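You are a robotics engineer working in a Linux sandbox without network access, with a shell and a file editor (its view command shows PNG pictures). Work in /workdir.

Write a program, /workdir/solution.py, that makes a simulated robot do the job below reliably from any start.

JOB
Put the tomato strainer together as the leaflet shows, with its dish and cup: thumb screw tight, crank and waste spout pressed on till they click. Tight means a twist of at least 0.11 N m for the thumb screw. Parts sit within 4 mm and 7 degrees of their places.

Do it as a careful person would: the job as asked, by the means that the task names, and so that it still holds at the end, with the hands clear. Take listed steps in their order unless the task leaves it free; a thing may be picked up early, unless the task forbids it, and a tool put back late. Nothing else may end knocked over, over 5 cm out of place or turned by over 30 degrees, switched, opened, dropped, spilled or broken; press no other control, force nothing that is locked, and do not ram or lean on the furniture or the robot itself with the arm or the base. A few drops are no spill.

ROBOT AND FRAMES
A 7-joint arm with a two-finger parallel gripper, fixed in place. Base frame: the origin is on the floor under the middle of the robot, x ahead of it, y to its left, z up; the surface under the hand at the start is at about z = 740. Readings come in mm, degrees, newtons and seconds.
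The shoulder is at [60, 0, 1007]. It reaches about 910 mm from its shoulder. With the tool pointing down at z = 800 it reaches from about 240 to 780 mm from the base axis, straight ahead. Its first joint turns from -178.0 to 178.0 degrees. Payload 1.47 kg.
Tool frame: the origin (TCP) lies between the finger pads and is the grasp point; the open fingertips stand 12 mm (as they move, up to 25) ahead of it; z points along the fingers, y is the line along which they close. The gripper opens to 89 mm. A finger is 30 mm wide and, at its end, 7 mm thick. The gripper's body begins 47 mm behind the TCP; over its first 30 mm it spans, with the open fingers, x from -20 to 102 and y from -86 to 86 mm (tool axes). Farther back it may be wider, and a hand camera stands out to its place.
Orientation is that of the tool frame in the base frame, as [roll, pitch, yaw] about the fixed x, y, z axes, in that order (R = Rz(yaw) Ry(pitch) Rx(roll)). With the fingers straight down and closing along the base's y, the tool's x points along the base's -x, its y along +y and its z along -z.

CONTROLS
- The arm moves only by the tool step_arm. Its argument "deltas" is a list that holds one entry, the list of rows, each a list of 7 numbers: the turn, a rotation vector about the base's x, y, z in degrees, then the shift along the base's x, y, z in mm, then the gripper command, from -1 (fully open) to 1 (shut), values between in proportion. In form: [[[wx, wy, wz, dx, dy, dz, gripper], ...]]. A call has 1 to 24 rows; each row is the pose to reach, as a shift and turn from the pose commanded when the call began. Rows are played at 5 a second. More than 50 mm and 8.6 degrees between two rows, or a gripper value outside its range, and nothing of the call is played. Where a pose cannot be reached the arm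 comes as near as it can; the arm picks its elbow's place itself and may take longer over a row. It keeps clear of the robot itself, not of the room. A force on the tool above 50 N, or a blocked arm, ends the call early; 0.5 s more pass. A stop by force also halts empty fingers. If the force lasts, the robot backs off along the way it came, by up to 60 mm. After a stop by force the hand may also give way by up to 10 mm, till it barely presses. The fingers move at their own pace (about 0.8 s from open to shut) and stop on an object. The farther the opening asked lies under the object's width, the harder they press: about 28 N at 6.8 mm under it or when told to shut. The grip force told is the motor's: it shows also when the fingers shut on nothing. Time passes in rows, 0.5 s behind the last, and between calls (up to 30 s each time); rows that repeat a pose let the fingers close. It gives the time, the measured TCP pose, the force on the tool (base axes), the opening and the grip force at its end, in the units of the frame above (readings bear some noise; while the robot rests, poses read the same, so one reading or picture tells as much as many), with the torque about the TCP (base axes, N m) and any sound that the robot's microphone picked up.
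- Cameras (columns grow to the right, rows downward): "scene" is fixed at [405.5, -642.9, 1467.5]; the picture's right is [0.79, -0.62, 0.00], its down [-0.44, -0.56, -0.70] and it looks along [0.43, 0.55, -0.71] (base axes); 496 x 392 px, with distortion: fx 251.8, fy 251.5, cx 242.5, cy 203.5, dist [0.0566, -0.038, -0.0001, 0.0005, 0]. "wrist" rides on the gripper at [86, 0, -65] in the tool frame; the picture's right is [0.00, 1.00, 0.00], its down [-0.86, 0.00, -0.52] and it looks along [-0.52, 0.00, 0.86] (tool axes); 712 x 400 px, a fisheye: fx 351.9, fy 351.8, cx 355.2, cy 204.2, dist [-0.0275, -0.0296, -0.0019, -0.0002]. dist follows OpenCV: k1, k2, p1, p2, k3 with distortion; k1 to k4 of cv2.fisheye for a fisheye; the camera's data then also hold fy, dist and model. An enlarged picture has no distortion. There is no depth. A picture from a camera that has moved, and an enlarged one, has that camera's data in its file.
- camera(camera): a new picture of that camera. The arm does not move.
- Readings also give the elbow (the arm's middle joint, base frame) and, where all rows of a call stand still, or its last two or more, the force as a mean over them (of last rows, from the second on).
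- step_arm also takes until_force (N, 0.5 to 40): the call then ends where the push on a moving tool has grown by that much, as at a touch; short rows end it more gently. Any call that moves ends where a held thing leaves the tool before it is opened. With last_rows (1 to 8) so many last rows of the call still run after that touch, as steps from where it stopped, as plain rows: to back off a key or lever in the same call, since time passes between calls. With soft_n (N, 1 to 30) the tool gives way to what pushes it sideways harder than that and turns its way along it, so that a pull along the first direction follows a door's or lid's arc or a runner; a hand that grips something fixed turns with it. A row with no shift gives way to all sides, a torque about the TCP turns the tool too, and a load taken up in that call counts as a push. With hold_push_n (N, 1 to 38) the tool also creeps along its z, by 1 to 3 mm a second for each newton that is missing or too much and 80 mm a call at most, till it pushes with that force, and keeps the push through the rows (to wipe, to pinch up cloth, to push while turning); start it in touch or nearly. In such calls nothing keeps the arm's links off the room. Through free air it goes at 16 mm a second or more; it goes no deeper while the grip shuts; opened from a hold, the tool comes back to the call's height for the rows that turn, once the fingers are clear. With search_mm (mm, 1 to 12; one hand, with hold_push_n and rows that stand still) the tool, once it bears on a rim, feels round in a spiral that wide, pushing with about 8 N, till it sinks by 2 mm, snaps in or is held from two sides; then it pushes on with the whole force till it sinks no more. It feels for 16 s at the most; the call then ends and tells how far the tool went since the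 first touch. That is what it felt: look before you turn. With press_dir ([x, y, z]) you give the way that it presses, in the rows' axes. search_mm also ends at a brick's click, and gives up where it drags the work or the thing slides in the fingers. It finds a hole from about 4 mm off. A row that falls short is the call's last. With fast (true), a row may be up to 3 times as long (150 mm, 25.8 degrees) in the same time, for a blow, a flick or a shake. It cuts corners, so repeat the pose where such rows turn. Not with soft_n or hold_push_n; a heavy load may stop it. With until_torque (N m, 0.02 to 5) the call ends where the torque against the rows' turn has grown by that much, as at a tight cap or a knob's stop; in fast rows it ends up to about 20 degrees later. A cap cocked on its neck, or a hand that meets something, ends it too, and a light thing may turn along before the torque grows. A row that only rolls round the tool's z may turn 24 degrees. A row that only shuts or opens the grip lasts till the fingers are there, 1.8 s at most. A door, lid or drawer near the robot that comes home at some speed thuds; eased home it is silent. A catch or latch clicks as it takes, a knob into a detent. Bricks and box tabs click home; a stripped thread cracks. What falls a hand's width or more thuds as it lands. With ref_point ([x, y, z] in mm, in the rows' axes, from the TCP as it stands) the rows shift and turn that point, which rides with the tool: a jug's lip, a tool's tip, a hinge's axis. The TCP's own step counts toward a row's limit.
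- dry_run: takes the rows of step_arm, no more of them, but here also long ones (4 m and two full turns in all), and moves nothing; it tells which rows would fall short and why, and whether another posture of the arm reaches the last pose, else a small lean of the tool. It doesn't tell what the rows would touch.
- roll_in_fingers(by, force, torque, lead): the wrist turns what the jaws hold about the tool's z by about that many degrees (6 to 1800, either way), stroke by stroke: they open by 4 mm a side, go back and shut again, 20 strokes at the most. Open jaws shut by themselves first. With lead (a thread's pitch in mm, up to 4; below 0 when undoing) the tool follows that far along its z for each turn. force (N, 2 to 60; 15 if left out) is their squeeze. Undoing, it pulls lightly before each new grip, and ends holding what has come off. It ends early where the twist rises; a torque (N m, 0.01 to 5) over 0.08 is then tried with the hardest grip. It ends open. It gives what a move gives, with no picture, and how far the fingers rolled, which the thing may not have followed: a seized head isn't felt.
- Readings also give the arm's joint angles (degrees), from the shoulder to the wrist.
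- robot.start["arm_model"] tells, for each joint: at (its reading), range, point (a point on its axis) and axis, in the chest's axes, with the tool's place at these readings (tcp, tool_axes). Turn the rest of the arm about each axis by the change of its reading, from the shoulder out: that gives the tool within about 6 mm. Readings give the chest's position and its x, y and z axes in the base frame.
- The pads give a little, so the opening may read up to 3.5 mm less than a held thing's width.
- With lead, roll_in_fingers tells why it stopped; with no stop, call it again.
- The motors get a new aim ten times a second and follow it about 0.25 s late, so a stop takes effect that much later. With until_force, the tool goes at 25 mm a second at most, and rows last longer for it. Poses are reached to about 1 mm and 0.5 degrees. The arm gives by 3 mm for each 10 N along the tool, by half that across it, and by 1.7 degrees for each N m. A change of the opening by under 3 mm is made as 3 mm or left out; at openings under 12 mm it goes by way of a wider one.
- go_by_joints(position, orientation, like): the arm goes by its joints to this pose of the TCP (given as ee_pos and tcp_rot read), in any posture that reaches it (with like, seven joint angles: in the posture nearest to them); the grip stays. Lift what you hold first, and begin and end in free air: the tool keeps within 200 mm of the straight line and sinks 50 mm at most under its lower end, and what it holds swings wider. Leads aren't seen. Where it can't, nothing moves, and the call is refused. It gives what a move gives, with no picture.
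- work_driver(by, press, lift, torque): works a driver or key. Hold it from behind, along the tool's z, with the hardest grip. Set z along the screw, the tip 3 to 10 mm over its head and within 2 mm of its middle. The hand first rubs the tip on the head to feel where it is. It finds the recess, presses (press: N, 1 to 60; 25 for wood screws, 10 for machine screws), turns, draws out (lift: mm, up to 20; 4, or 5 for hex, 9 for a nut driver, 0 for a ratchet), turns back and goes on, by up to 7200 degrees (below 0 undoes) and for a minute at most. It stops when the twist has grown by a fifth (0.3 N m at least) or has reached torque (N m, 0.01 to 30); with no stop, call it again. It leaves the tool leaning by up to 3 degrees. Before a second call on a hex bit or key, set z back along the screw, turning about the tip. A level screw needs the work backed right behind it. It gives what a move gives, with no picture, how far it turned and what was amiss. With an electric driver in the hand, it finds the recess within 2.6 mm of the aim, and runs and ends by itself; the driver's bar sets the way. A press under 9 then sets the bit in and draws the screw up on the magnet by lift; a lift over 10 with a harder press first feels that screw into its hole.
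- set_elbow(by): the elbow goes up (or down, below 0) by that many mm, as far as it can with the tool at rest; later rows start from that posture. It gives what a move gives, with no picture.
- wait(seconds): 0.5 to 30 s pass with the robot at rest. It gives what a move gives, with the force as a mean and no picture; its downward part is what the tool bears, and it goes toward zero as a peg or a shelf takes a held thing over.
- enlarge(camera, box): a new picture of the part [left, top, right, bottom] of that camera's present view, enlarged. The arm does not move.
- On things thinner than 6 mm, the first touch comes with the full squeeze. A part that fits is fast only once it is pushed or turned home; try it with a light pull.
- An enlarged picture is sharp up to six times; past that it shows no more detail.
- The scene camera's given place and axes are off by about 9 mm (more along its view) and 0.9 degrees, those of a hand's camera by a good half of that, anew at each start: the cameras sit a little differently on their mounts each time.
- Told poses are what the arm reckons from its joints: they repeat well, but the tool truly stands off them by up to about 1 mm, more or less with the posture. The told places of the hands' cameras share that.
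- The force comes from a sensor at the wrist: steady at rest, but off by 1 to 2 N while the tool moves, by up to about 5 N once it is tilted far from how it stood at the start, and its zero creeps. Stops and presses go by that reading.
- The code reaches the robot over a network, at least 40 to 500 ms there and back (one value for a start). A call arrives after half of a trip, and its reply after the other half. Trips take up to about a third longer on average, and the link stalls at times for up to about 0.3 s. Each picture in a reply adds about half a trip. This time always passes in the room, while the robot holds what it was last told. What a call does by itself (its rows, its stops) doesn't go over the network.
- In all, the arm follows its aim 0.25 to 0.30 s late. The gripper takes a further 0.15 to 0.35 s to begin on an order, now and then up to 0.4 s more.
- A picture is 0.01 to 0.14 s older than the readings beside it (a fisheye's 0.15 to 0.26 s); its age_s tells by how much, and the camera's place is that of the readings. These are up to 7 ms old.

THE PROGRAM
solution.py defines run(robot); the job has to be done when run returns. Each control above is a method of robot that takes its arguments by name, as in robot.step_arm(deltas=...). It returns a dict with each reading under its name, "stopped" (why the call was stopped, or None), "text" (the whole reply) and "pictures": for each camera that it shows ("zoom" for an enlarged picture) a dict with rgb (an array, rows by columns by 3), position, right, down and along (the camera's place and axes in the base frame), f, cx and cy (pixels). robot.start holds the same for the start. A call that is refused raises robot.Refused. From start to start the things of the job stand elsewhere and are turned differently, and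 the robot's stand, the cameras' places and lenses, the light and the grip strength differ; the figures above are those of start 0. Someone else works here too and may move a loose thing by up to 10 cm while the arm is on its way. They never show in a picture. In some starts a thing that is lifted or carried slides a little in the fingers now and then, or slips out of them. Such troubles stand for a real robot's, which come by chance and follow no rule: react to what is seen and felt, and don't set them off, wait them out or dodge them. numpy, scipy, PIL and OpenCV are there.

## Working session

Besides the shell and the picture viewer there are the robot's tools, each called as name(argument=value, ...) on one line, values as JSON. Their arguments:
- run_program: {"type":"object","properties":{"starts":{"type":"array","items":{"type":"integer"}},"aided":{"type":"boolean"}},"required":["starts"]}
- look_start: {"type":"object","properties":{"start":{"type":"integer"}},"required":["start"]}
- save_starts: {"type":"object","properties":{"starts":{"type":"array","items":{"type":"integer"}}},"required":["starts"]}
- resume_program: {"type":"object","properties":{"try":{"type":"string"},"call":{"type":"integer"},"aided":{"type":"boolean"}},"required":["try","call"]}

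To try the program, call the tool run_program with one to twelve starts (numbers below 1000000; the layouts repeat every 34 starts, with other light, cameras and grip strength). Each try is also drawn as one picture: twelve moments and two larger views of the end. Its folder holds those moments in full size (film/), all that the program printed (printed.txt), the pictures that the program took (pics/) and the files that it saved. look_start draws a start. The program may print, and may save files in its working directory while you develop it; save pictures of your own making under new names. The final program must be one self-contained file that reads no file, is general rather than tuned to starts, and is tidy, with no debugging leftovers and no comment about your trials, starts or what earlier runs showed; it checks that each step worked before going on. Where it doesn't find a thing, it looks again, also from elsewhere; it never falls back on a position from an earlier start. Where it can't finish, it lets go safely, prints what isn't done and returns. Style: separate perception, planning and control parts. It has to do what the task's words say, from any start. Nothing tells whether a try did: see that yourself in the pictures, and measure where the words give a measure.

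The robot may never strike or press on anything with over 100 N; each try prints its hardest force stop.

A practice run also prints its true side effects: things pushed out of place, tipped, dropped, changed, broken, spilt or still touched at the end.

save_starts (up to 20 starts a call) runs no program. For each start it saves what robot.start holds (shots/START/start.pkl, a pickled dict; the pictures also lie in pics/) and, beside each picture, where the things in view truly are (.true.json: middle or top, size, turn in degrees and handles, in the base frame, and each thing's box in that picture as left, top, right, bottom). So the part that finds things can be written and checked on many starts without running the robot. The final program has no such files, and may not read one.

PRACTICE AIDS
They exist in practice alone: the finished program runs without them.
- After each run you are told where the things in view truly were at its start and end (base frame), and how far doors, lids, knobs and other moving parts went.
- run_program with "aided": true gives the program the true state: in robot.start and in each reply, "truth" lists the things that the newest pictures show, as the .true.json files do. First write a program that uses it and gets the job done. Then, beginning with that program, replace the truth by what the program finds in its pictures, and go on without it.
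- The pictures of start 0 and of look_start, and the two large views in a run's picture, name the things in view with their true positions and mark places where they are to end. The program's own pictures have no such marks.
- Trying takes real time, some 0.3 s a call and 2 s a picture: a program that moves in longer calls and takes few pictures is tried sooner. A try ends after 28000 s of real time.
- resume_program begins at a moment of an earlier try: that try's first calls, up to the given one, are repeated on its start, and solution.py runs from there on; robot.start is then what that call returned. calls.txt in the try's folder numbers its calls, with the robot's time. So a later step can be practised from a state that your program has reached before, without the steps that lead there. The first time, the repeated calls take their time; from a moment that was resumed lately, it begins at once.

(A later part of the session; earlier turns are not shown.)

```bash
cd /workdir && cat src/40_arm.py src/45_eyes.py src/50_hand.py; cat tmp/devlog.py
```

```text
# =============================================================================
# Control: the arm
# =============================================================================

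class Arm:
    """Moves the tool, and keeps the newest readings and what has been heard."""
    ROWS = 24

    def __init__(self, robot):
        self.robot, self.reading = robot, robot.start
        self.opening = FULL_OPENING
        self.heard = ''

    def note(self, reply):
        self.reading = reply
        self.heard += ' '.join(line for line in reply['text'].splitlines() if 'heard' in line)
        return reply['stopped']

    @property
    def tool(self):
        axes = Rotation.from_euler('xyz', self.reading['tcp_rot'], degrees=True).as_matrix()
        return pose(self.reading['ee_pos'], axes)

    @property
    def joints(self):
        return np.array(self.reading['joint angles'], float)

    @property
    def gap(self):
        return float(self.reading['finger_gap'])

    @property
    def force(self):
        return np.array(self.reading['ft_force'], float)

    @property
    def is_holding(self):
        return self.gap > 1.2 and self.reading['finger_force'] > 1.2

    @property
    def heard_click(self):
        return 'snap' in self.heard or 'click' in self.heard

    def rest(self, seconds=0.5):
        self.note(self.robot.wait(seconds=seconds))

    def follow(self, poses, **options):
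        """Goes through the poses, five a second.  Returns why it stopped early, or None."""
        command = float(np.clip(1 - 2 * self.opening / FULL_OPENING, -1, 1))
        before = self.force
        for first in range(0, len(poses), self.ROWS):
            if norm(self.force - before) > options.get('until_force', np.inf):
                return 'the push has grown'
            start = self.tool
            rows = [[*rotvec(T[:3, :3] @ start[:3, :3].T), *(T[:3, 3] - start[:3, 3]), command]
                    for T in poses[first:first + self.ROWS]]
            stopped = self.note(self.robot.step_arm(deltas=[np.round(rows, 4).tolist()], **options))
            if stopped:
                return stopped
        return None

    def move(self, *targets, stride=30.0, **options):
        return self.follow(path_through([self.tool, *targets], stride), **options)

    def shift(self, shift, stride=20.0, **options):
        return self.move(shifted(self.tool, shift), stride=stride, **options)

    def settle(self, *targets):
        """Goes to a near pose as exactly as the arm can, and comes to rest."""
        return self.follow(path_through([self.tool, *targets], 15) + [targets[-1]] * 2)

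    def swing(self, target, joints):
        return self.note(self.robot.go_by_joints(position=target[:3, 3].tolist(),
                                                 orientation=roll_pitch_yaw(target[:3, :3]), like=joints.tolist()))

    def grip(self, opening):
        self.opening = opening
        if self.follow([self.tool] * 3):
            self.follow([self.tool] * 3)

    def roll(self, degrees, torque, pitch):
        """Screws in what lies between the fingers.  Returns why it stopped, or None; it ends open."""
        stopped = self.note(self.robot.roll_in_fingers(by=degrees, force=15, torque=torque, lead=pitch))
        self.opening = max(self.gap, 36)
        return stopped


# =============================================================================
# Control: the hand's camera
# =============================================================================

class Eyes:
    """Takes pictures with the hand's camera."""
    FIELD = (75, 0), (635, 400)  # the part of the fisheye's picture that enlarges well

    def __init__(self, arm, room):
        self.arm, self.room = arm, room
        self.lens = arm.robot.start['pictures']['wrist']
        told = pose(self.lens['position'], axes_from(self.lens['along'], self.lens['right']))
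        self.told_mount = self.mount = inverse(arm.tool) @ told
        self.tone = None

    def lens_here(self):
        return View(self.lens, self.arm.tool, self.mount)

    def sees(self, points):
        pixels = self.lens_here().project(points)
        return np.all(pixels == np.clip(pixels, *self.FIELD), axis=1).mean() > 0.8

    def view(self, picture):
        axes = axes_from(picture['along'], picture['right']) @ self.told_mount[:3, :3].T
        tool = pose(self.arm.tool[:3, 3], axes)
        return View(picture, tool, self.mount, [(hand_shape(self.arm.gap), tool)])

    def tell_colours(self, views):
        if self.tone is None:
            self.tone = table_tone(views)
        for view in views:
            view.colours = colour_map(view, self.tone, view.covers[0][0])
        return views

    def wide(self):
        self.arm.rest()
        return self.view(self.arm.robot.camera(camera='wrist')['pictures']['wrist'])

    def close(self, name, points, margin=14.0):
        """An enlarged picture of some points of a thing, with a margin (mm) round them."""
        self.arm.rest()
        lens = self.lens_here()
        pixels = np.clip(lens.project(points), *self.FIELD)
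        half = np.maximum(np.ptp(pixels, axis=0) / 2 + margin * lens.scale_at(points.mean(0)), 60)
        middle = (pixels.min(0) + pixels.max(0)) / 2
        box = np.clip([middle - half, middle + half], *self.FIELD).round().astype(int).ravel().tolist()
        view = self.view(self.arm.robot.enlarge(camera='wrist', box=box)['pictures']['zoom'])
        things = {other: T for other, T in self.room.places.items() if other in SEATS or other == 'stand'}
        if self.room.load:
            things[self.room.load[0]] = view.tool @ self.room.load[1]
        sample = points[::len(points) // 150 + 1]
        view.covers += [(SHAPES[other], T) for other, T in things.items()
                        if other != name and SHAPES[other].hides(T, sample, view.eye).any()]
        return view


# =============================================================================
# Control: getting about, and finding things
# =============================================================================

class Mishap(Exception):
    """Something went wrong that another try may put right."""


class Missing(Mishap):
    """A part isn't where it was thought to be; last is that pose."""

    def __init__(self, what, last):
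        super().__init__(what)
        self.last = last


class Slipped(Missing):
    """A part has left the fingers."""


class Lost(Mishap):
    """A part is nowhere to be seen."""


class Hemmed(Mishap):
    """A part can't be gripped as long as another lies where it does."""

    def __init__(self, name, other):
        super().__init__(f'the {other} keeps the hand from the {name}')
        self.other = other


class Scout:
    """Takes the hand about the table, and keeps the room's places true."""
    SURVEY = ((600, -280), (550, -30), (640, 200), (560, 460))
    FARTHER = ((430, 130), (760, 330), (480, 620), (430, -330), (740, -60), (720, 560), (640, -470))
    FIXTURES = ('stand', 'leaflet', 'rest', 'block')
    BY_SIZE = ('hopper', 'dish', 'cup', 'auger', 'screen', 'plunger', 'spout', 'crank', 'bushing', 'screw')
    AGREED = 0.47

    def __init__(self, arm, room):
        self.arm, self.room = arm, room
        self.eyes, self.planner = Eyes(arm, room), Planner(room)
        self.chance = np.random.default_rng(0)

    def check_load(self):
        if self.room.load and not self.arm.is_holding:
            name, held = self.room.load
            self.room.load = None
            raise Slipped(f'the {name} slipped out of the fingers', self.arm.tool @ held)

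    def go(self, goal):
        """Goes to a tool pose by a clear way; with a load, if it can, by straight lines."""
        arm, room = self.arm, self.room
        if goal is None or best_posture(goal) is None:
            raise Mishap('no pose of the hand is in reach and clear')
        if not room.load and abs(arm.gap - arm.opening) > 4:
            arm.grip(arm.opening)
        manners = (Router.line, Router.curve, Router.swing)[::1 if room.load else -1]
        for strain, manner in product((45, 60, np.inf), manners):
            legs = Router(room, arm.tool, arm.joints, goal, arm.gap, self.chance).way(manner, strain)
            with suppress(arm.robot.Refused):
                if legs and all(self.go_along(*leg) for leg in legs):
                    return
        raise Mishap('the arm finds no way')

    def go_along(self, poses, joints, by_joints):
        """Goes one leg of a way.  Returns whether the arm has arrived as foreseen."""
        arm, target = self.arm, poses[-1]
        stopped = arm.swing(target, joints) if by_joints else arm.move(*poses)
        self.check_load()
        if stopped:
            raise Mishap(f'the arm was stopped on its way: {stopped}')
        return is_near(arm.tool, target, 6, 4) and np.abs(arm.joints - joints).max() < 30

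    def face(self, target, distance, facing=None, lean=31.0):
        self.go(self.planner.vantage(self.eyes.mount, target, distance, facing, lean))

    def overlook(self, spot, distance=460):
        self.face(np.array([*spot[:2], TABLE]), distance, facing=heading(spot) / 3)
        return self.eyes.wide()

    def survey(self):
        """Finds the stand, the parts and the things that are in the way."""
        places = self.room.places
        views = []
        for count, spot in enumerate(self.SURVEY + self.FARTHER, 1):
            views.append(self.overlook(spot))
            if count >= len(self.SURVEY):
                self.spot_all(('stand',), self.eyes.tell_colours(views))
            if 'stand' in places:
                break
        else:
            raise Mishap('the strainer\'s stand is not to be seen')
        self.spot_all(self.FIXTURES[1:] + ('hopper', 'dish', 'cup', 'plunger'), views)
        self.calibrate()
        for view in views:
            view.camera = view.tool @ self.eyes.mount
        self.room.table = table_outline(views)
        self.spot_all(self.FIXTURES[1:] + self.BY_SIZE, views)

    def spot_all(self, names, views):
        """Notes the rough places of things that lie as they were laid out."""
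        for name in names:
            found = Search(name, views, self.room.places).candidates(
                attitudes(name)[:1], lambda point: name in self.FIXTURES or (
                    self.room.is_over('rest', point, 10) if name in CRADLED else self.room.may_lie_at(point)))
            if found and found[0][0] > 0.1:
                self.room.places[name] = found[0][1]
                if name in CRADLED:
                    self.lay_along_rest(name)

    def lay_along_rest(self, name):
        """A cradled part lies along the drying rest, the way round that it goes in."""
        places = self.room.places
        along = places['rest'][:3, 0]
        along = along * np.sign(along @ (places['stand'] @ SEATS[name].home)[:3, 2])
        places[name] = turned(places[name], Z * (heading(along) - heading(places[name][:3, 2])), self.room.centre(name))

    def calibrate(self):
        """Measures the stand's place, and the camera's seat on the hand, from several sides."""
        stand, views, seen = self.room.places['stand'], [], []
        ahead = heading(stand[:3, 1])
        for target, distance, facing, lean in (((-10, 0, 110), 260, 90, 10), ((20, 0, 120), 230, 0, 0),
                                               ((90, 0, 30), 400, 0, 31), ((30, 0, 120), 260, 0, 55),
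                                               ((50, 0, 110), 250, -90, 0)):
            self.face(apply(stand, target), distance, ahead + facing, lean)
            points = STAND.points if distance > 300 else STAND.points[STAND.points[:, 0] < 100]
            view = self.eyes.close('stand', apply(stand, points))
            rough = Search('stand', self.eyes.tell_colours([view]), {}).climb(stand)[1]
            seen.append(fit_pose(STAND, rough, [view], (6, 6, 6, 1, 1, 2), reaches=(6, 4, 2, 1)))
            views.append(view)
        self.room.places['stand'], self.eyes.mount = fit_stand_and_mount(seen, self.eyes.mount, views)

    def stand_from_here(self, near):
        """The stand's pose as this posture of the arm has it, seen round a point."""
        stand = self.room.places['stand']
        points = apply(stand, part_skin('stand'))
        distances = np.linalg.norm(points - near, axis=1)
        view = self.eyes.close('stand', points[distances < distances.min() + 70])
        T = fit_pose(STAND, stand, [view], (0.8, 0.8, 0.8, 0.03, 0.03, 0.05), pose(near), reaches=(2, 1, 0.6))
        return T if agreement(STAND, T, [view]) > 0.55 else stand

    def sees(self, name):
        return self.eyes.sees(apply(self.room.places[name], SHAPES[name].points))

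    def picture_of(self, name, place=None):
        place = self.room.places[name] if place is None else place
        return self.eyes.close(name, apply(place, SHAPES[name].points))

    def inspect(self, name):
        """Measures the place of a loose part that is in view."""
        view = self.picture_of(name)
        quality, T = sight_lying(name, self.room.places[name], [view])
        if quality < self.AGREED + 0.15:
            rough = Search(name, self.eyes.tell_colours([view]), self.room.places).climb(self.room.places[name])[1]
            quality, T = best_first([(quality, T), sight_lying(name, rough, [view])])[0]
        if quality < self.AGREED:
            raise Missing(f'the {name} is not where it was', self.room.places[name])
        self.room.places[name] = T

    def inspect_load(self):
        """Measures how the part sits in the fingers.  Returns how well the picture agrees, or 0 if it doesn't."""
        name, held = self.room.load
        view = self.picture_of(name, self.arm.tool @ held)
        self.check_load()
        quality, held = sight_held(name, held, view)
        if quality < self.AGREED:
            return 0.0
        self.room.load = name, held
        return quality

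    def search(self, name, last, likely):
        """Looks for a lost part: at some likely poses, then round the last one, then all over the table."""
        room, near = self.room, apply(last, SHAPES[name].centre)
        self.arm.opening = FULL_OPENING
        self.arm.rest(1.5)
        if likely and self.confirm(name, likely[0], likely):
            return
        for spot in [near] + sorted(self.SURVEY + self.FARTHER, key=lambda spot: norm(near[:2] - spot)):
            with suppress(Mishap):
                search = Search(name, self.eyes.tell_colours([self.overlook(spot, 400)]), room.places)
                tried = []
                for score, T in search.candidates(attitudes(name), room.may_lie_at):
                    centre = apply(T, SHAPES[name].centre)
                    if score > 0.15 and len(tried) < 2 and all(norm(centre - other) > 50 for other in tried):
                        tried.append(centre)
                        if self.confirm(name, T, likely):
                            return
        raise Lost(f'the {name} is not to be seen')

    def confirm(self, name, rough, likely):
        """Looks at a place from three sides, and notes the part's pose if it is there."""
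        shape, views = SHAPES[name], []
        centre = apply(rough, shape.centre)
        with self.room.supposing(name, rough):
            for side in (-90, 0, 90):
                with suppress(Mishap):
                    self.face(centre, 150 + 1.3 * shape.radius, heading(centre) + side, 0)
                    views.append(self.eyes.close(name, apply(rough, shape.points), margin=30))
        if views:
            search = Search(name, self.eyes.tell_colours([view.shrunk(3) for view in views]), self.room.places)
            quality, T = sight_anyhow(name, search.guesses_round(rough, attitudes(name)) + likely, views)
            least_score = -0.1 if MARKS[name][0] in ('pale', 'black') else 0.3
            if quality > self.AGREED + 0.08 and search.score(T) > least_score:
                self.room.places[name] = T
        return name in self.room.places




# ---------------------------------------------------------------- dev logging
import pickle as _pk, time as _tm, traceback as _tb, os as _os
np.set_printoptions(precision=1, suppress=True, linewidth=200)
RESUME = globals().get('RESUME'); STOP_AFTER = globals().get('STOP_AFTER'); ONLY = globals().get('ONLY')
_NM={'pulp dish':'dish','skins cup':'cup','strainer auger':'auger','strainer screen':'screen','shaft bushing':'bushing','strainer hopper':'hopper','strainer plunger':'plunger','thumb screw':'screw','strainer crank':'crank','waste spout':'spout','drying rest':'rest','peg block':'block'}
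class _D: calls=0; clock=0.0; truth={}; n=0; job=None; t0=_tm.process_time()
def _six(T): return np.r_[T[:3,3],rotvec(T[:3,:3])]
def _desc(T):
    if T is None: return 'None'
    l,f=lean_and_facing(T); return f'{T[:3,3].round()} lean {norm(l):.0f}>{heading(T[:3,2]):.0f} face {f:.0f}'
_LOG=open('log.txt','w'); _print=print
def _log(*a): _print(f'[{_D.calls} {_D.clock:.0f}s]',*a,file=_LOG,flush=True)
def print(*a):
    _log('PRINT',*a)
    if 'is in its place' not in a[0]: _print(a[0][:60] if 'Traceback' not in a[0] else a[0][-400:])
class _Robot:
    def __init__(s,r): s.r=r; s.start=r.start; s.Refused=r.Refused
    def __getattr__(s,name):
        def call(**k):
            try: rep=getattr(s.r,name)(**k)
            except s.r.Refused as e:
                _log('REFUSED',name,str(e)[:60],np.array(k.get('position',[])).round(),np.array(k.get('like',[])).round(),'from',_D.job.arm.tool[:3,3].round(),_D.job.arm.joints.round()); raise
            _D.calls+=1; _D.clock=rep.get('clock',_D.clock)
            h=[l for l in rep['text'].splitlines() if 'heard' in l]
            if rep.get('stopped') or h: _log('  ',name,str(rep.get('stopped')).replace('the force on the tool changed by as much as was asked; the commanded pose','force')[:(25 if 'as was asked;' in str(rep.get('stopped')) else 150)],h,'F',np.array(rep.get('ft_force',[0]*3)),'gap',rep.get('finger_gap'))
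            tr=rep.get('truth') or []
            if rep.get('pictures'):
                for t in (tr.get('things',[]) if isinstance(tr,dict) else tr):
                    n=_NM.get(t['name'],t['name']); old=_D.truth.get(n); _D.truth[n]=t
                    if old and n!=getattr(_D,'cur',None) and norm(np.array(old['centre'])-t['centre'])>4: _log('   TRUTH moved',n,old['centre'],'->',t['centre'],t['yaw'],t['tilt'])
            return rep
        return call
def _overlay(v,items,size=480):
    im=v.rgb[:,:,::-1].copy(); s=size/max(v.size); im=cv2.resize(im,None,fx=s,fy=s,interpolation=cv2.INTER_AREA)
    for sh,T in items:
        p,_=sh.edges(T,v.eye,7/v.scale_at(apply(T,sh.centre)))
        for c,pl in v.covers:
            if c is not sh and type(sh) is Shape or c is v.covers[0][0]: p=p[~c.hides(pl,p,v.eye)]
        u=v.project(p)
        for q in (u[v.holds(u)]+0.5)*s-0.5: cv2.circle(im,(int(q[0]*16),int(q[1]*16)),10,(255,0,255),-1,cv2.LINE_AA,4)
    return im
def _save(tag,v,items,size=480):
    cv2.imwrite(f'o{_D.calls:04d}_{tag}.jpg',_overlay(v,items,size),[cv2.IMWRITE_JPEG_QUALITY,88])
def _dump(tag,*x): _pk.dump(x,open(f'd{_D.calls:04d}_{tag}.pkl','wb'))
def _slim(v):
    import copy; w=copy.copy(v); w.__dict__={k:x for k,x in v.__dict__.items() if k not in('lab','colours','rgb','covers')}
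    nm={id(s):n for n,s in SHAPES.items()}
    return dict(w.__dict__,png=cv2.imencode('.png',v.rgb)[1],gap=_D.job.arm.gap,covers=[(nm[id(c)],T) for c,T in v.covers[1:]])
def _err(n,T):
    t=_D.truth.get(n); return '' if not t else f"err {apply(T,SHAPES[n].centre)-t['centre']} (true {t['centre']} {t['yaw']}/{t['tilt']})"
def _wrapf(name,post):
    f=globals()[name]
    def g(*a,**k):
        r=f(*a,**k); post(r,*a,**k); return r
    globals()[name]=g
def _wrapm(cls,name,pre=None,post=None):
    f=getattr(cls,name)
    def g(s,*a,**k):
        if pre: pre(s,*a,**k)
        r=f(s,*a,**k)
        if post: post(r,s,*a,**k)
        return r
    g.__name__=name; setattr(cls,name,g)
def _p_lying(r,n,guess,views,free=False):
    _log(f'   lying {n} q={r[0]:.2f} moved {(r[1]-guess)[:3,3]} {turn_between(r[1],guess):.0f}deg',_err(n,r[1])); _save('lying_'+n,views[0],[(SHAPES[n],r[1])]); _dump('lying_'+n,guess,[_slim(v) for v in views],r)
def _p_held(r,n,held,view):
    gap=_D.job.arm.gap
    _log(f'   held {n} q={r[0]:.2f} gap {gap} change {_six(r[1]@inverse(held))}',_err(n,view.tool@r[1])); _save('held_'+n,view,[(SHAPES[n],view.tool@r[1])]); _dump('held_'+n,held,[_slim(view)],r)
def _p_seated(r,n,guess,views):
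    _log(f'   seated {n} q={r[0]:.2f} offsets {np.array(_D.job.fitter.offsets(n,r[1]))} in stand {_six(inverse(_D.job.room.places["stand"])@r[1])[:3]}',_err(n,r[1])); _save('seated_'+n,views[0],[(SHAPES[n],r[1])]); _dump('seated_'+n,guess,[_slim(v) for v in views],r)
def _p_any(r,n,guesses,views):
    _log(f'   anyhow {n} q={r[0]:.2f} z {r[1][:3,2].round(2).tolist()}',_err(n,r[1])); _dump('any_'+n,guesses,[_slim(v) for v in views],r)
    for i,v in enumerate(views): _save(f'any{i}_'+n,v,[(SHAPES[n],r[1])])
_wrapf('sight_anyhow',_p_any); _wrapf('sight_lying',_p_lying); _wrapf('sight_held',_p_held); _wrapf('sight_seated',_p_seated)
def _p_cal(r,seen,mount,views):
    _log('   stand',_six(r[0]),'mount',_six(inverse(mount)@r[1]).round(2).tolist(),'agree',[round(float(agreement(STAND,r[0],[v])),2) for v in views])
    for i,v in enumerate(views): _save(f'cal{i}',v,[(STAND,r[0])])
_wrapf('fit_stand_and_mount',_p_cal)
def _p_spot(r,s,names,views):
    if 'screw' in names:
        _log('   table',s.room.table[:,0].min(0),s.room.table[:,0].max(0))
        _log('   spotted',' '.join(f"{n}:"+(f"{norm(s.room.centre(n)-_D.truth[n]['centre']):.0f}" if n in _D.truth else '?') if n in s.room.places else n+':NONE' for n in names))
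        for i,v in enumerate(views): _save(f'survey{i}',v,[(SHAPES[n],T) for n,T in s.room.places.items()],712)
        _dump('survey',[_slim(v) for v in views],dict(s.room.places),dict(_D.truth))
_wrapm(Scout,'spot_all',post=_p_spot)
_wrapm(Scout,'stand_from_here',post=lambda r,s,near:_log('   stand from here',apply(r@inverse(s.room.places['stand']),near)-near))
_wrapm(Scout,'search',pre=lambda s,n,last,likely:_log(' search',n,last[:3,3],len(likely)))
_wrapm(Scout,'confirm',post=lambda r,s,n,T,likely:_log('   confirm',n,T[:3,3],r))
def _p_route(r,s,manner,strain):
    start,goal=s.stations[:2]
    if r is None: _dump('noroute',s.room.places,s.room.load,s.room.table,start,s.joints,goal,s.opening,0); _log('   NO ROUTE',manner.__name__,strain,_desc(start),'->',_desc(goal),s.least.round())
    elif s.room.load: _log('   carry',manner.__name__,' > '.join(f"{apply(T@s.room.load[1],SHAPES[s.room.load[0]].centre).round()[:2]} h{s.height(T):.0f}" for T in [start]+[l[0][-1] for l in r]))
_wrapm(Router,'way',post=_p_route)
def _p_grasp(r,s,n,place,home,near=None,regrip=True):
    if regrip: _log(f'  grasp {n} cost {r[0]:.0f}',*((f'#{GRIPS[n].index(r[1][0])}',_desc(r[1][1])) if r[1] else ()))
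_wrapm(Planner,'grasp',post=_p_grasp)
_wrapm(Planner,'laying',post=lambda r,s,n,*a:_log('  laying',n,_desc(r)))
_wrapm(Fitter,'take',post=lambda r,s,n:_log('  took',n,'gap',s.arm.gap,s.arm.reading['finger_force']))
def _p_push(r,s,n,tool,lead):
    _log('  push',n,r,f'short by {(s.arm.tool-tool)[:3,3]@s.way_out(n):.1f}',_desc(tool),'F',s.arm.force,'gap',s.arm.gap,'j',s.arm.joints.round())
_wrapm(Fitter,'push_home',post=_p_push)
_wrapm(Fitter,'tighten_screw',post=lambda r,s,n:_log('  tighten',r))
_wrapm(Arm,'roll',post=lambda r,s,*a:_log('   roll',[l for l in s.reading['text'].splitlines() if 'roll' in l.lower()][:2],s.tool[:3,3]))
_wrapm(Fitter,'hang_crank',pre=lambda s,n:_log('  hang crank',f"{angle_between(s.room.places['crank'][:3,0],-Z):.1f}"),post=lambda r,s,n:_log('  hung',r,f"{angle_between(s.room.places['crank'][:3,0],-Z):.1f}"))
def _p_persist(s,action,n,**k):
    _D.cur=n; e=s.scout.eyes
    _log('STEP',action.__name__,n,f'cpu {_tm.process_time()-_D.t0:.0f}')
    _pk.dump(dict(lens=e.lens,mount=e.mount,told=e.told_mount,tone=e.tone,table=s.room.table,places=s.room.places,load=s.room.load,grip=GRIPS[s.room.load[0]].index(s.fitter.grip) if s.room.load else None,opening=s.arm.opening,done=s.done,clicked=s.fitter.clicked,calls=_D.calls,truth=_D.truth),open(f's{_D.calls:04d}_{n}.state','wb'))
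    if STOP_AFTER and STOP_AFTER in s.done: raise SystemExit
_wrapm(Job,'persist',pre=_p_persist)
_Job_init=Job.__init__
def _init(s,robot):
    global SEATS
    d=_pk.load(open('/workdir/runs/'+RESUME,'rb')) if RESUME else None
    if d: robot.start=dict(robot.start,pictures={'wrist':d['lens']})
    _Job_init(s,robot); _D.job=s
    if d:
        e=s.scout.eyes; e.mount,e.told_mount,e.tone=d['mount'],d['told'],d['tone']; s.room.places=d['places']; s.room.table=d['table']; s.room.load=d['load']; s.fitter.grip=d.get('grip') is not None and GRIPS[d['load'][0]][d['grip']]; s.arm.opening=d['opening']; _D.calls=d['calls']; _D.truth=d['truth']
        s.fitter.clicked=d.get('clicked',globals().get('CLICKED',set()))
        s.scout.survey=lambda:None; p=s.persist
        s.persist=lambda a,n,**k: True if n in d['done'] and n not in s.done else p(a,n,**k)
Job.__init__=_init
def _traced(name):
    f=getattr(Job,name)
    def g(s):
        try: return f(s)
        except Mishap: raise
        except Exception: print('Traceback '+_tb.format_exc()[-900:]); raise
    g.__name__=name; setattr(Job,name,g)
for _n in ('work','empty_hand','withdraw'): _traced(_n)
_run=run
def run(robot):
    try: _run(_Robot(robot))
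    except SystemExit: _log('stopped for dev')
    except Exception: print('Traceback '+_tb.format_exc()[-900:])
    _log(f'END cpu {_tm.process_time()-_D.t0:.0f}')
def _p_follow(r,s,poses,**k):
    if not r and poses and not is_near(s.tool,poses[-1],4,3): _log('   SHORT',_desc(poses[-1]),'got',_desc(s.tool),s.joints.round(),s.reading['text'][:160].replace('\n',' '))
_wrapm(Arm,'follow',post=_p_follow)
def _p_swing(r,s,T,j):
    if not is_near(s.tool,T,4,3) or np.abs(s.joints-j).max()>25: _log('   SWING off',_desc(T),'got',_desc(s.tool),s.joints.round(),'wanted',j.round())
_wrapm(Arm,'swing',post=_p_swing)

_wrapm(Fitter,'level_spout',post=lambda r,s,n:_log('  levelled',r,apply(inverse(s.room.places['stand']),s.room.centre('spout'))-(174,0,104.8)))
```

```bash
cd /workdir && cut -c1-230 runs/044_start69/log.txt | grep -v SHORT | head -120
```

```text
[28 39s]    stand [670.1 168.9 740.5   0.    0.  -89.6] mount [2.71, -2.65, -15.3, -0.1, 0.22, -0.35] agree [0.34, 0.3, 0.68, 0.39, 0.54]
[28 39s]    table [ 410.7 -583.4] [1113.1  778.9]
[28 39s]    spotted leaflet:? rest:18 block:1 hopper:2 dish:3 cup:2 auger:2 screen:4 plunger:1 spout:3 crank:1 bushing:2 screw:4
[28 39s] STEP fit dish cpu 13
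[28 39s]   grasp dish cost 8 #20 [ 580. -341.  782.] lean 0>0 face 2
[33 54s]    lying dish q=0.90 moved [-1.9  1.6 -2.5] 1deg err [ 0.5  0.1 -2.4] (true [576.0, -296.0, 761.0] 93.0/0)
[33 54s]   grasp dish cost 9 #20 [ 579. -339.  780.] lean 0>-104 face 3
[37 62s]   took dish gap 2.6 24.2
[39 63s]    held dish q=0.78 gap 2.6 change [-0.  -2.1  0.6 -0.5 -0.9 -0.4] err [-0.   1.1 -3.3] (true [576.0, -295.0, 790.0] 93.0/1)
[39 63s]    carry line [ 576. -294.] h24 > [644. -38.] h43 > [671.  45.] h59
[43 76s]    stand from here [-0.  0.  0.]
[46 78s]    held dish q=0.78 gap 2.6 change [ 0.  -0.  -0.1  0.   0.2  0. ] err [-0.5  0.8 -3. ] (true [671.0, 44.0, 824.0] 90.0/1)
[47 83s]    step_arm stopped in row 18: force  [] F [-0.1  0.   0.9] gap 2.6
[47 83s]   push dish False short by 2.8 [671.  -0. 797.] lean 1>23 face -0 F [-0.1  0.   0.9] gap 2.6 j [-4. 38.  5. 92. -3. 50.  2.]
[51 87s]    held dish q=0.85 gap 2.6 change [ 0.4  0.1  3.3 -0.2  0.3 -0.2] err [ 0.5  0.6 -2.8] (true [671.0, 44.0, 820.0] 90.0/1)
[54 94s]    held dish q=0.78 gap 2.6 change [-0.1 -0.  -0.  -0.1 -0.2  0. ] err [ 0.3  1.7 -3. ] (true [670.0, 43.0, 823.0] 90.0/1)
[55 98s]    step_arm stopped in row 17: force  [] F [ 0.2 -0.1  0.8] gap 2.6
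[55 98s]   push dish False short by 4.0 [671.  -0. 801.] lean 1>38 face -0 F [ 0.2 -0.1  0.8] gap 2.6 j [-4. 37.  5. 93. -3. 49.  2.]
[59 103s]    held dish q=0.84 gap 2.6 change [ 0.2  0.1 -0.   0.1  0.2 -0. ] err [ 0.3  0.9 -2.8] (true [671.0, 44.0, 823.0] 90.0/1)
[60 108s]    step_arm stopped in row 18: force  [] F [0.2 0.2 0.6] gap 2.6
[60 108s]   push dish False short by 3.3 [672.  -0. 801.] lean 1>43 face -0 F [0.2 0.2 0.6] gap 2.6 j [-4. 38.  4. 92. -3. 50.  2.]
[64 112s]    held dish q=0.77 gap 2.6 change [-0.2 -0.1  0.1 -0.  -0.1  0.1] err [-0.4  0.9 -2.7] (true [672.0, 44.0, 823.0] 90.0/1)
[65 117s]    step_arm stopped in row 18: force  [] F [0.3 0.3 0.5] gap 2.6
[65 117s]   push dish False short by 3.4 [670.  -0. 801.] lean 1>38 face -0 F [0.3 0.3 0.5] gap 2.6 j [-4. 37.  4. 93. -3. 50.  2.]
[69 121s]    held dish q=0.78 gap 2.6 change [-0.1 -0.   0.  -0.   0.   0. ] err [-0.1  0.9 -3. ] (true [671.0, 44.0, 823.0] 90.0/1)
[70 126s]    step_arm stopped in row 19: force  [] F [0.3 0.2 0.7] gap 2.6
[70 126s]   push dish True short by 1.9 [671.   1. 801.] lean 1>39 face -0 F [0.3 0.2 0.7] gap 2.6 j [-4. 37.  4. 93. -2. 49.  2.]
[74 130s]    seated dish q=0.92 offsets [-0.5  1.   2.8] in stand [123.4   1.4  13.6] err [ 0.4  0.7 -3. ] (true [671.0, 45.0, 778.0] 90.0/3)
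[74 130s] PRINT The dish is in its place.
[74 130s] STEP fit cup cpu 27
[74 130s]   grasp cup cost 7 #0 [ 708. -236.  791.] lean 0>0 face -32
[79 137s]    lying cup q=0.12 moved [-0.7 -0.6 -0.3] 10deg err [ 1.7 -0.3 -0.3] (true [706.0, -236.0, 766.0] 78.0/0)
[79 137s]    lying cup q=0.21 moved [-0.  -0.6 -0.3] 10deg err [ 1.7 -0.3 -0.3] (true [706.0, -236.0, 766.0] 78.0/0)
[79 137s] PRINT Trouble with the cup: the cup is not where it was.
[79 137s]  search cup [ 708.2 -235.7  740. ] 0
[97 161s]    lying cup q=0.35 moved [-2.5  0.6  0.8] 3deg err [ 0.2 -0.   0.8] (true [706.0, -236.0, 766.0] 78.0/0)
[97 161s]    lying cup q=0.50 moved [ 0.2  0.5 -0.8] 4deg err [ 0.5  0.5 -0.8] (true [706.0, -236.0, 766.0] 78.0/0)
[97 161s]    lying cup q=0.22 moved [-0.3 -0.1  0.1] 0deg err [-0.8  0.3  0.5] (true [706.0, -236.0, 766.0] 78.0/0)
[97 161s]    lying cup q=0.36 moved [ 1.3 -0.7  1. ] 1deg err [-0.3 -0.1  1. ] (true [706.0, -236.0, 766.0] 78.0/0)
[97 161s]    lying cup q=0.56 moved [-0.   1.6 -0.3] 3deg err [-0.4  0.8 -3.2] (true [706.0, -236.0, 766.0] 78.0/0)
[97 161s]    lying cup q=0.44 moved [ 0.4 -0.5  0.1] 2deg err [-0.8  0.   2.2] (true [706.0, -236.0, 766.0] 78.0/0)
[97 161s]    lying cup q=0.57 moved [0.7 1.6 0.8] 4deg err [-0.2  0.8 -2.7] (true [706.0, -236.0, 766.0] 78.0/0)
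[97 161s]    lying cup q=0.43 moved [-1.3 -0.2 -1.2] 7deg err [-1.7  0.2  1.6] (true [706.0, -236.0, 766.0] 78.0/0)
[97 161s]    lying cup q=0.18 moved [-0.5  0.2 -0.7] 1deg err [-1.2  0.4  2.4] (true [706.0, -236.0, 766.0] 78.0/0)
[97 161s]    lying cup q=0.20 moved [-0.4  1.   0.1] 1deg err [-0.6  0.5  0. ] (true [706.0, -236.0, 766.0] 78.0/0)
[97 161s]    lying cup q=0.20 moved [-0.4  0.   0.6] 1deg err [-1.   1.1  0.5] (true [706.0, -236.0, 766.0] 78.0/0)
[97 161s]    anyhow cup q=0.60 z [-0.0, 0.01, 1.0] err [-1.8  0.4 -2.1] (true [706.0, -236.0, 766.0] 78.0/0)
[97 161s]    confirm cup [ 708.7 -236.8  792. ] True
[97 161s]   grasp cup cost 6 #0 [ 704. -235.  789.] lean 0>-70 face -40
[103 185s]    lying cup q=0.99 moved [ 2.2 -0.1 -0.3] 5deg err [ 0.6  0.3 -2.4] (true [706.0, -236.0, 766.0] 78.0/0)
[103 185s]   grasp cup cost 11 #1 [ 707. -236.  788.] lean 0>-138 face -36
[107 194s]   took cup gap 55.1 26.5
[109 195s]    held cup q=0.97 gap 55.1 change [-0.2 -1.8  0.3  0.1 -0.1  0. ] err [ 0.8  1.  -2.4] (true [707.0, -235.0, 795.0] 78.0/0)
[109 195s]    carry line [ 708. -234.] h26 > [672. -43.] h64
[112 202s]    stand from here [-1.1  0.9 -0.1]
[115 204s]    held cup q=0.94 gap 55.1 change [ 0. -0. -0.  0.  0. -0.] err [ 1.2  1.  -2.4] (true [669.0, -43.0, 833.0] 53.0/1)
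[116 209s]   push cup True short by -2.6 [669. -43. 806.] lean 0>-143 face -59 F [-0.2  0.3  1.6] gap 55.1 j [-1. 38. -3. 92.  2. 51. 54.]
[120 214s]    seated cup q=0.99 offsets [-3.2  1.2  0.3] in stand [211.4  -1.1  10.8] err [ 0.7  0.6 -2.9] (true [670.0, -43.0, 780.0] 54.0/0)
[125 220s]    seated cup q=0.73 offsets [-3.7  1.5  0.3] in stand [211.   -1.2  10.3] err [ 0.6  0.9 -3.3] (true [670.0, -43.0, 780.0] 54.0/0)
[128 224s]    seated cup q=0.78 offsets [-3.8  1.5  0.8] in stand [211.2  -1.2  10.2] err [ 0.5  1.  -3.4] (true [670.0, -43.0, 780.0] 54.0/0)
[128 224s]   grasp cup cost 9 #1 [671. -42. 801.] lean 1>-107 face -67
[133 232s]    lying cup q=0.98 moved [0.  0.  0.1] 5deg err [ 0.6  0.8 -3.3] (true [670.0, -43.0, 780.0] 54.0/0)
[133 232s]   grasp cup cost 14 #0 [671. -42. 801.] lean 0>-147 face -62
[137 240s]   took cup gap 55.1 26.2
[139 241s]    held cup q=0.97 gap 55.1 change [ 0.5 -1.8 -0.6  0.1 -0.2  0. ] err [ 1.9  0.1 -3. ] (true [670.0, -42.0, 810.0] 54.0/0)
[139 241s]    carry line [672. -42.] h41 > [672. -43.] h64
[142 247s]    stand from here [-1.1  0.7 -0.1]
[145 250s]    held cup q=0.94 gap 55.1 change [-0.  0.  0. -0. -0. -0.] err [ 1.5  1.  -2.5] (true [669.0, -43.0, 833.0] 57.0/0)
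[146 255s]   push cup True short by -3.0 [669. -43. 805.] lean 0>-42 face -60 F [0.5 0.3 0.1] gap 55.1 j [-1. 38. -3. 92.  2. 51. 54.]
[150 259s]    seated cup q=0.98 offsets [-3.   1.8  0.3] in stand [210.9  -1.4  11. ] err [ 1.3  1.  -2.6] (true [669.0, -43.0, 780.0] 56.0/0)
[155 266s]    seated cup q=0.97 offsets [-3.1  1.9  0.3] in stand [210.8  -1.5  10.9] err [ 1.3  1.1 -2.7] (true [669.0, -43.0, 780.0] 56.0/0)
[158 268s]    seated cup q=0.98 offsets [-3.   2.   0.3] in stand [210.7  -1.4  11. ] err [ 1.2  1.3 -2.7] (true [669.0, -43.0, 780.0] 56.0/0)
[158 268s]   grasp cup cost 9 #0 [670. -42. 802.] lean 0>-92 face 65
[163 276s]    lying cup q=1.00 moved [-2.5 -0.6  0.1] 1deg err [-1.4  0.8 -2.5] (true [669.0, -43.0, 780.0] 56.0/0)
[163 276s]   grasp cup cost 12 #0 [668. -42. 802.] lean 0>-60 face 66
[167 284s]   took cup gap 55.1 26.9
[169 284s]    held cup q=0.95 gap 55.1 change [ 0.4 -1.8 -0.2 -1.1  0.5  0. ] err [-2.2  0.5 -2.8] (true [668.0, -42.0, 810.0] 57.0/1)
[169 284s]    carry line [666. -42.] h41 > [672. -43.] h64
[172 287s]    stand from here [-0.  0.  0.]
[175 290s]    held cup q=0.95 gap 55.1 change [-0. -0.  0. -0. -0. -0.] err [-1.8  0.6 -2.5] (true [674.0, -44.0, 833.0] 67.0/0)
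[176 294s]    step_arm stopped in row 21: force  [] F [-0.6  0.4  0.2] gap 55.1
[176 294s]   push cup True short by 2.1 [673. -44. 806.] lean 1>174 face 76 F [-0.6  0.4  0.2] gap 55.1 j [-10.  39.   7.  89.  -5.  54. -77.]
[180 299s]    seated cup q=1.00 offsets [-3.   3.3  0.3] in stand [210.8  -3.   11. ] err [-1.5  0.2 -2.6] (true [670.0, -42.0, 780.0] 68.0/0)
[185 305s]    seated cup q=0.76 offsets [-3.3  3.3  0.5] in stand [211.2  -3.1  10.7] err [-1.6 -0.1 -2.9] (true [670.0, -42.0, 780.0] 68.0/0)
[188 309s]    seated cup q=0.68 offsets [-3.4  3.3  0.5] in stand [211.3  -3.1  10.6] err [-1.6 -0.2 -3. ] (true [670.0, -42.0, 780.0] 68.0/0)
[188 309s]   grasp cup cost 9 #1 [668. -42. 802.] lean 1>-60 face -59
[193 317s]    lying cup q=0.99 moved [2.5 0.9 0.3] 5deg err [ 1.1  0.7 -2.7] (true [670.0, -42.0, 780.0] 68.0/0)
[193 317s]   grasp cup cost 13 #1 [671. -41. 802.] lean 0>-104 face -64
[197 325s]   took cup gap 54.8 26.7
[199 326s]    held cup q=0.96 gap 54.8 change [ 0.9 -1.8 -0.2  0.  -0.4  0. ] err [ 1.1  0.2 -3.2] (true [672.0, -41.0, 810.0] 68.0/0)
[199 326s]    carry line [673. -41.] h41 > [672. -43.] h64
[202 332s]    stand from here [-0.  0.  0.]
[205 335s]    held cup q=0.93 gap 54.8 change [-0.  0.  0. -0. -0. -0.] err [ 1.3  0.1 -3. ] (true [671.0, -44.0, 833.0] 73.0/0)
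[206 340s]   push cup True short by -2.6 [670. -43. 805.] lean 0>-58 face -59 F [ 0.2  0.1 -0.4] gap 54.8 j [-2. 38. -2. 92.  1. 50. 55.]
[210 344s]    seated cup q=0.95 offsets [-1.9  0.2  0.3] in stand [212.2  -0.1  12.1] err [ 1.7 -0.3 -1.5] (true [670.0, -43.0, 780.0] 72.0/0)
[210 344s] PRINT The cup is in its place.
[210 344s] STEP fit auger cpu 71
[210 344s]   grasp auger cost 16 #0 [468. -17. 798.] lean 0>-136 face -91
[215 350s]    lying auger q=0.79 moved [-0.9  1.4 -1.4] 14deg err [ 0.7 -0.5 -1.9] (true [468.0, 41.0, 787.0] -91.0/90)
[215 350s]   grasp auger cost 18 #0 [468. -16. 798.] lean 0>-90 face -90
[219 358s]   took auger gap 30.4 26.9
[221 359s]    held auger q=0.79 gap 30.4 change [-0.7 -2.   0.   0.3 -0.1 -1.1] err [ 0.9 -0.8 -2.9] (true [469.0, 42.0, 833.0] 175.0/91)
[221 359s]    carry line [470.  41.] h71 > [573.  -7.] h108 > [672. -33.] h131
[225 370s]    stand from here [-0.  0.  0.]
[228 372s]    held auger q=0.79 gap 30.4 change [-0.2  0.1 -0.1  0.7  0.7  0.1] err [ 0.8 -0.7 -3.2] (true [671.0, -32.0, 848.0] 171.0/91)
[231 390s]   push auger True short by -0.8 [669.  70. 857.] lean 1>149 face -91 F [ 2.5 -4.9 -3.6] gap 30.0 j [ 17.  35. -14.  88.   9.  59.  92.]
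[235 395s]    seated auger q=0.67 offsets [-0.7  3.   0.6] in stand [-72.7   0.2 102.9] err [ 1.2 -0.9 -1.7] (true [670.0, 129.0, 844.0] -180.0/90)
[239 401s]    seated auger q=0.60 offsets [-0.6  3.2  0.3] in stand [-72.6   1.2 102.4] err [ 1.6 -1.  -1.8] (true [670.0, 129.0, 844.0] -180.0/90)
[242 407s]    seated auger q=0.64 offsets [-0.7  3.2  0.6] in stand [-72.7   0.8 102.9] err [ 1.4 -0.8 -1.9] (true [670.0, 129.0, 844.0] -180.0/90)
[242 407s]   grasp auger cost 15 #0 [672.  71. 854.] lean 1>90 face -90
[246 414s]    lying auger q=0.70 moved [-0.6  0.3 -0.4] 0deg err [ 1.2 -0.6 -2.2] (true [670.0, 129.0, 844.0] -180.0/90)
[246 414s]   grasp auger cost 16 #0 [672.  72. 853.] lean 1>91 face -89
[249 422s]   took auger gap 30.4 27.4
[251 423s]    held auger q=0.70 gap 30.4 change [-0.2 -2.3  0.7 -1.5 -0.3 -1.5] err [ 1.  -0.3 -2.6] (true [671.0, 129.0, 844.0] -177.0/90)
[252 432s]   push auger True short by -1.0 [669.  71. 858.] lean 0>-90 face -91 F [ 0.5 -4.  -2.3] gap 30.4 j [ 8. 34. -1. 88.  0. 58. 98.]
[256 437s]    seated auger q=0.66 offsets [-0.8  3.2  0.7] in stand [-72.8   0.3 103. ] err [ 1.2 -0.8 -1.9] (true [670.0, 129.0, 844.0] -180.0/90)
[260 443s]    seated auger q=0.60 offsets [-0.6  3.3  0.4] in stand [-72.6   1.3 102.4] err [ 1.6 -1.  -1.9] (true [670.0, 129.0, 844.0] -180.0/90)
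[263 449s]    seated auger q=0.62 offsets [-0.7  3.3  0.7] in stand [-72.7   0.8 103. ] err [ 1.4 -0.8 -2. ] (true [670.0, 129.0, 844.0] -180.0/90)
[263 449s]   grasp auger cost 15 #0 [672.  71. 854.] lean 1>90 face -90
[267 457s]    lying auger q=0.70 moved [-0.5  0.2 -0.3] 3deg err [ 1.1 -0.6 -2.2] (true [670.0, 129.0, 844.0] -180.0/90)
```

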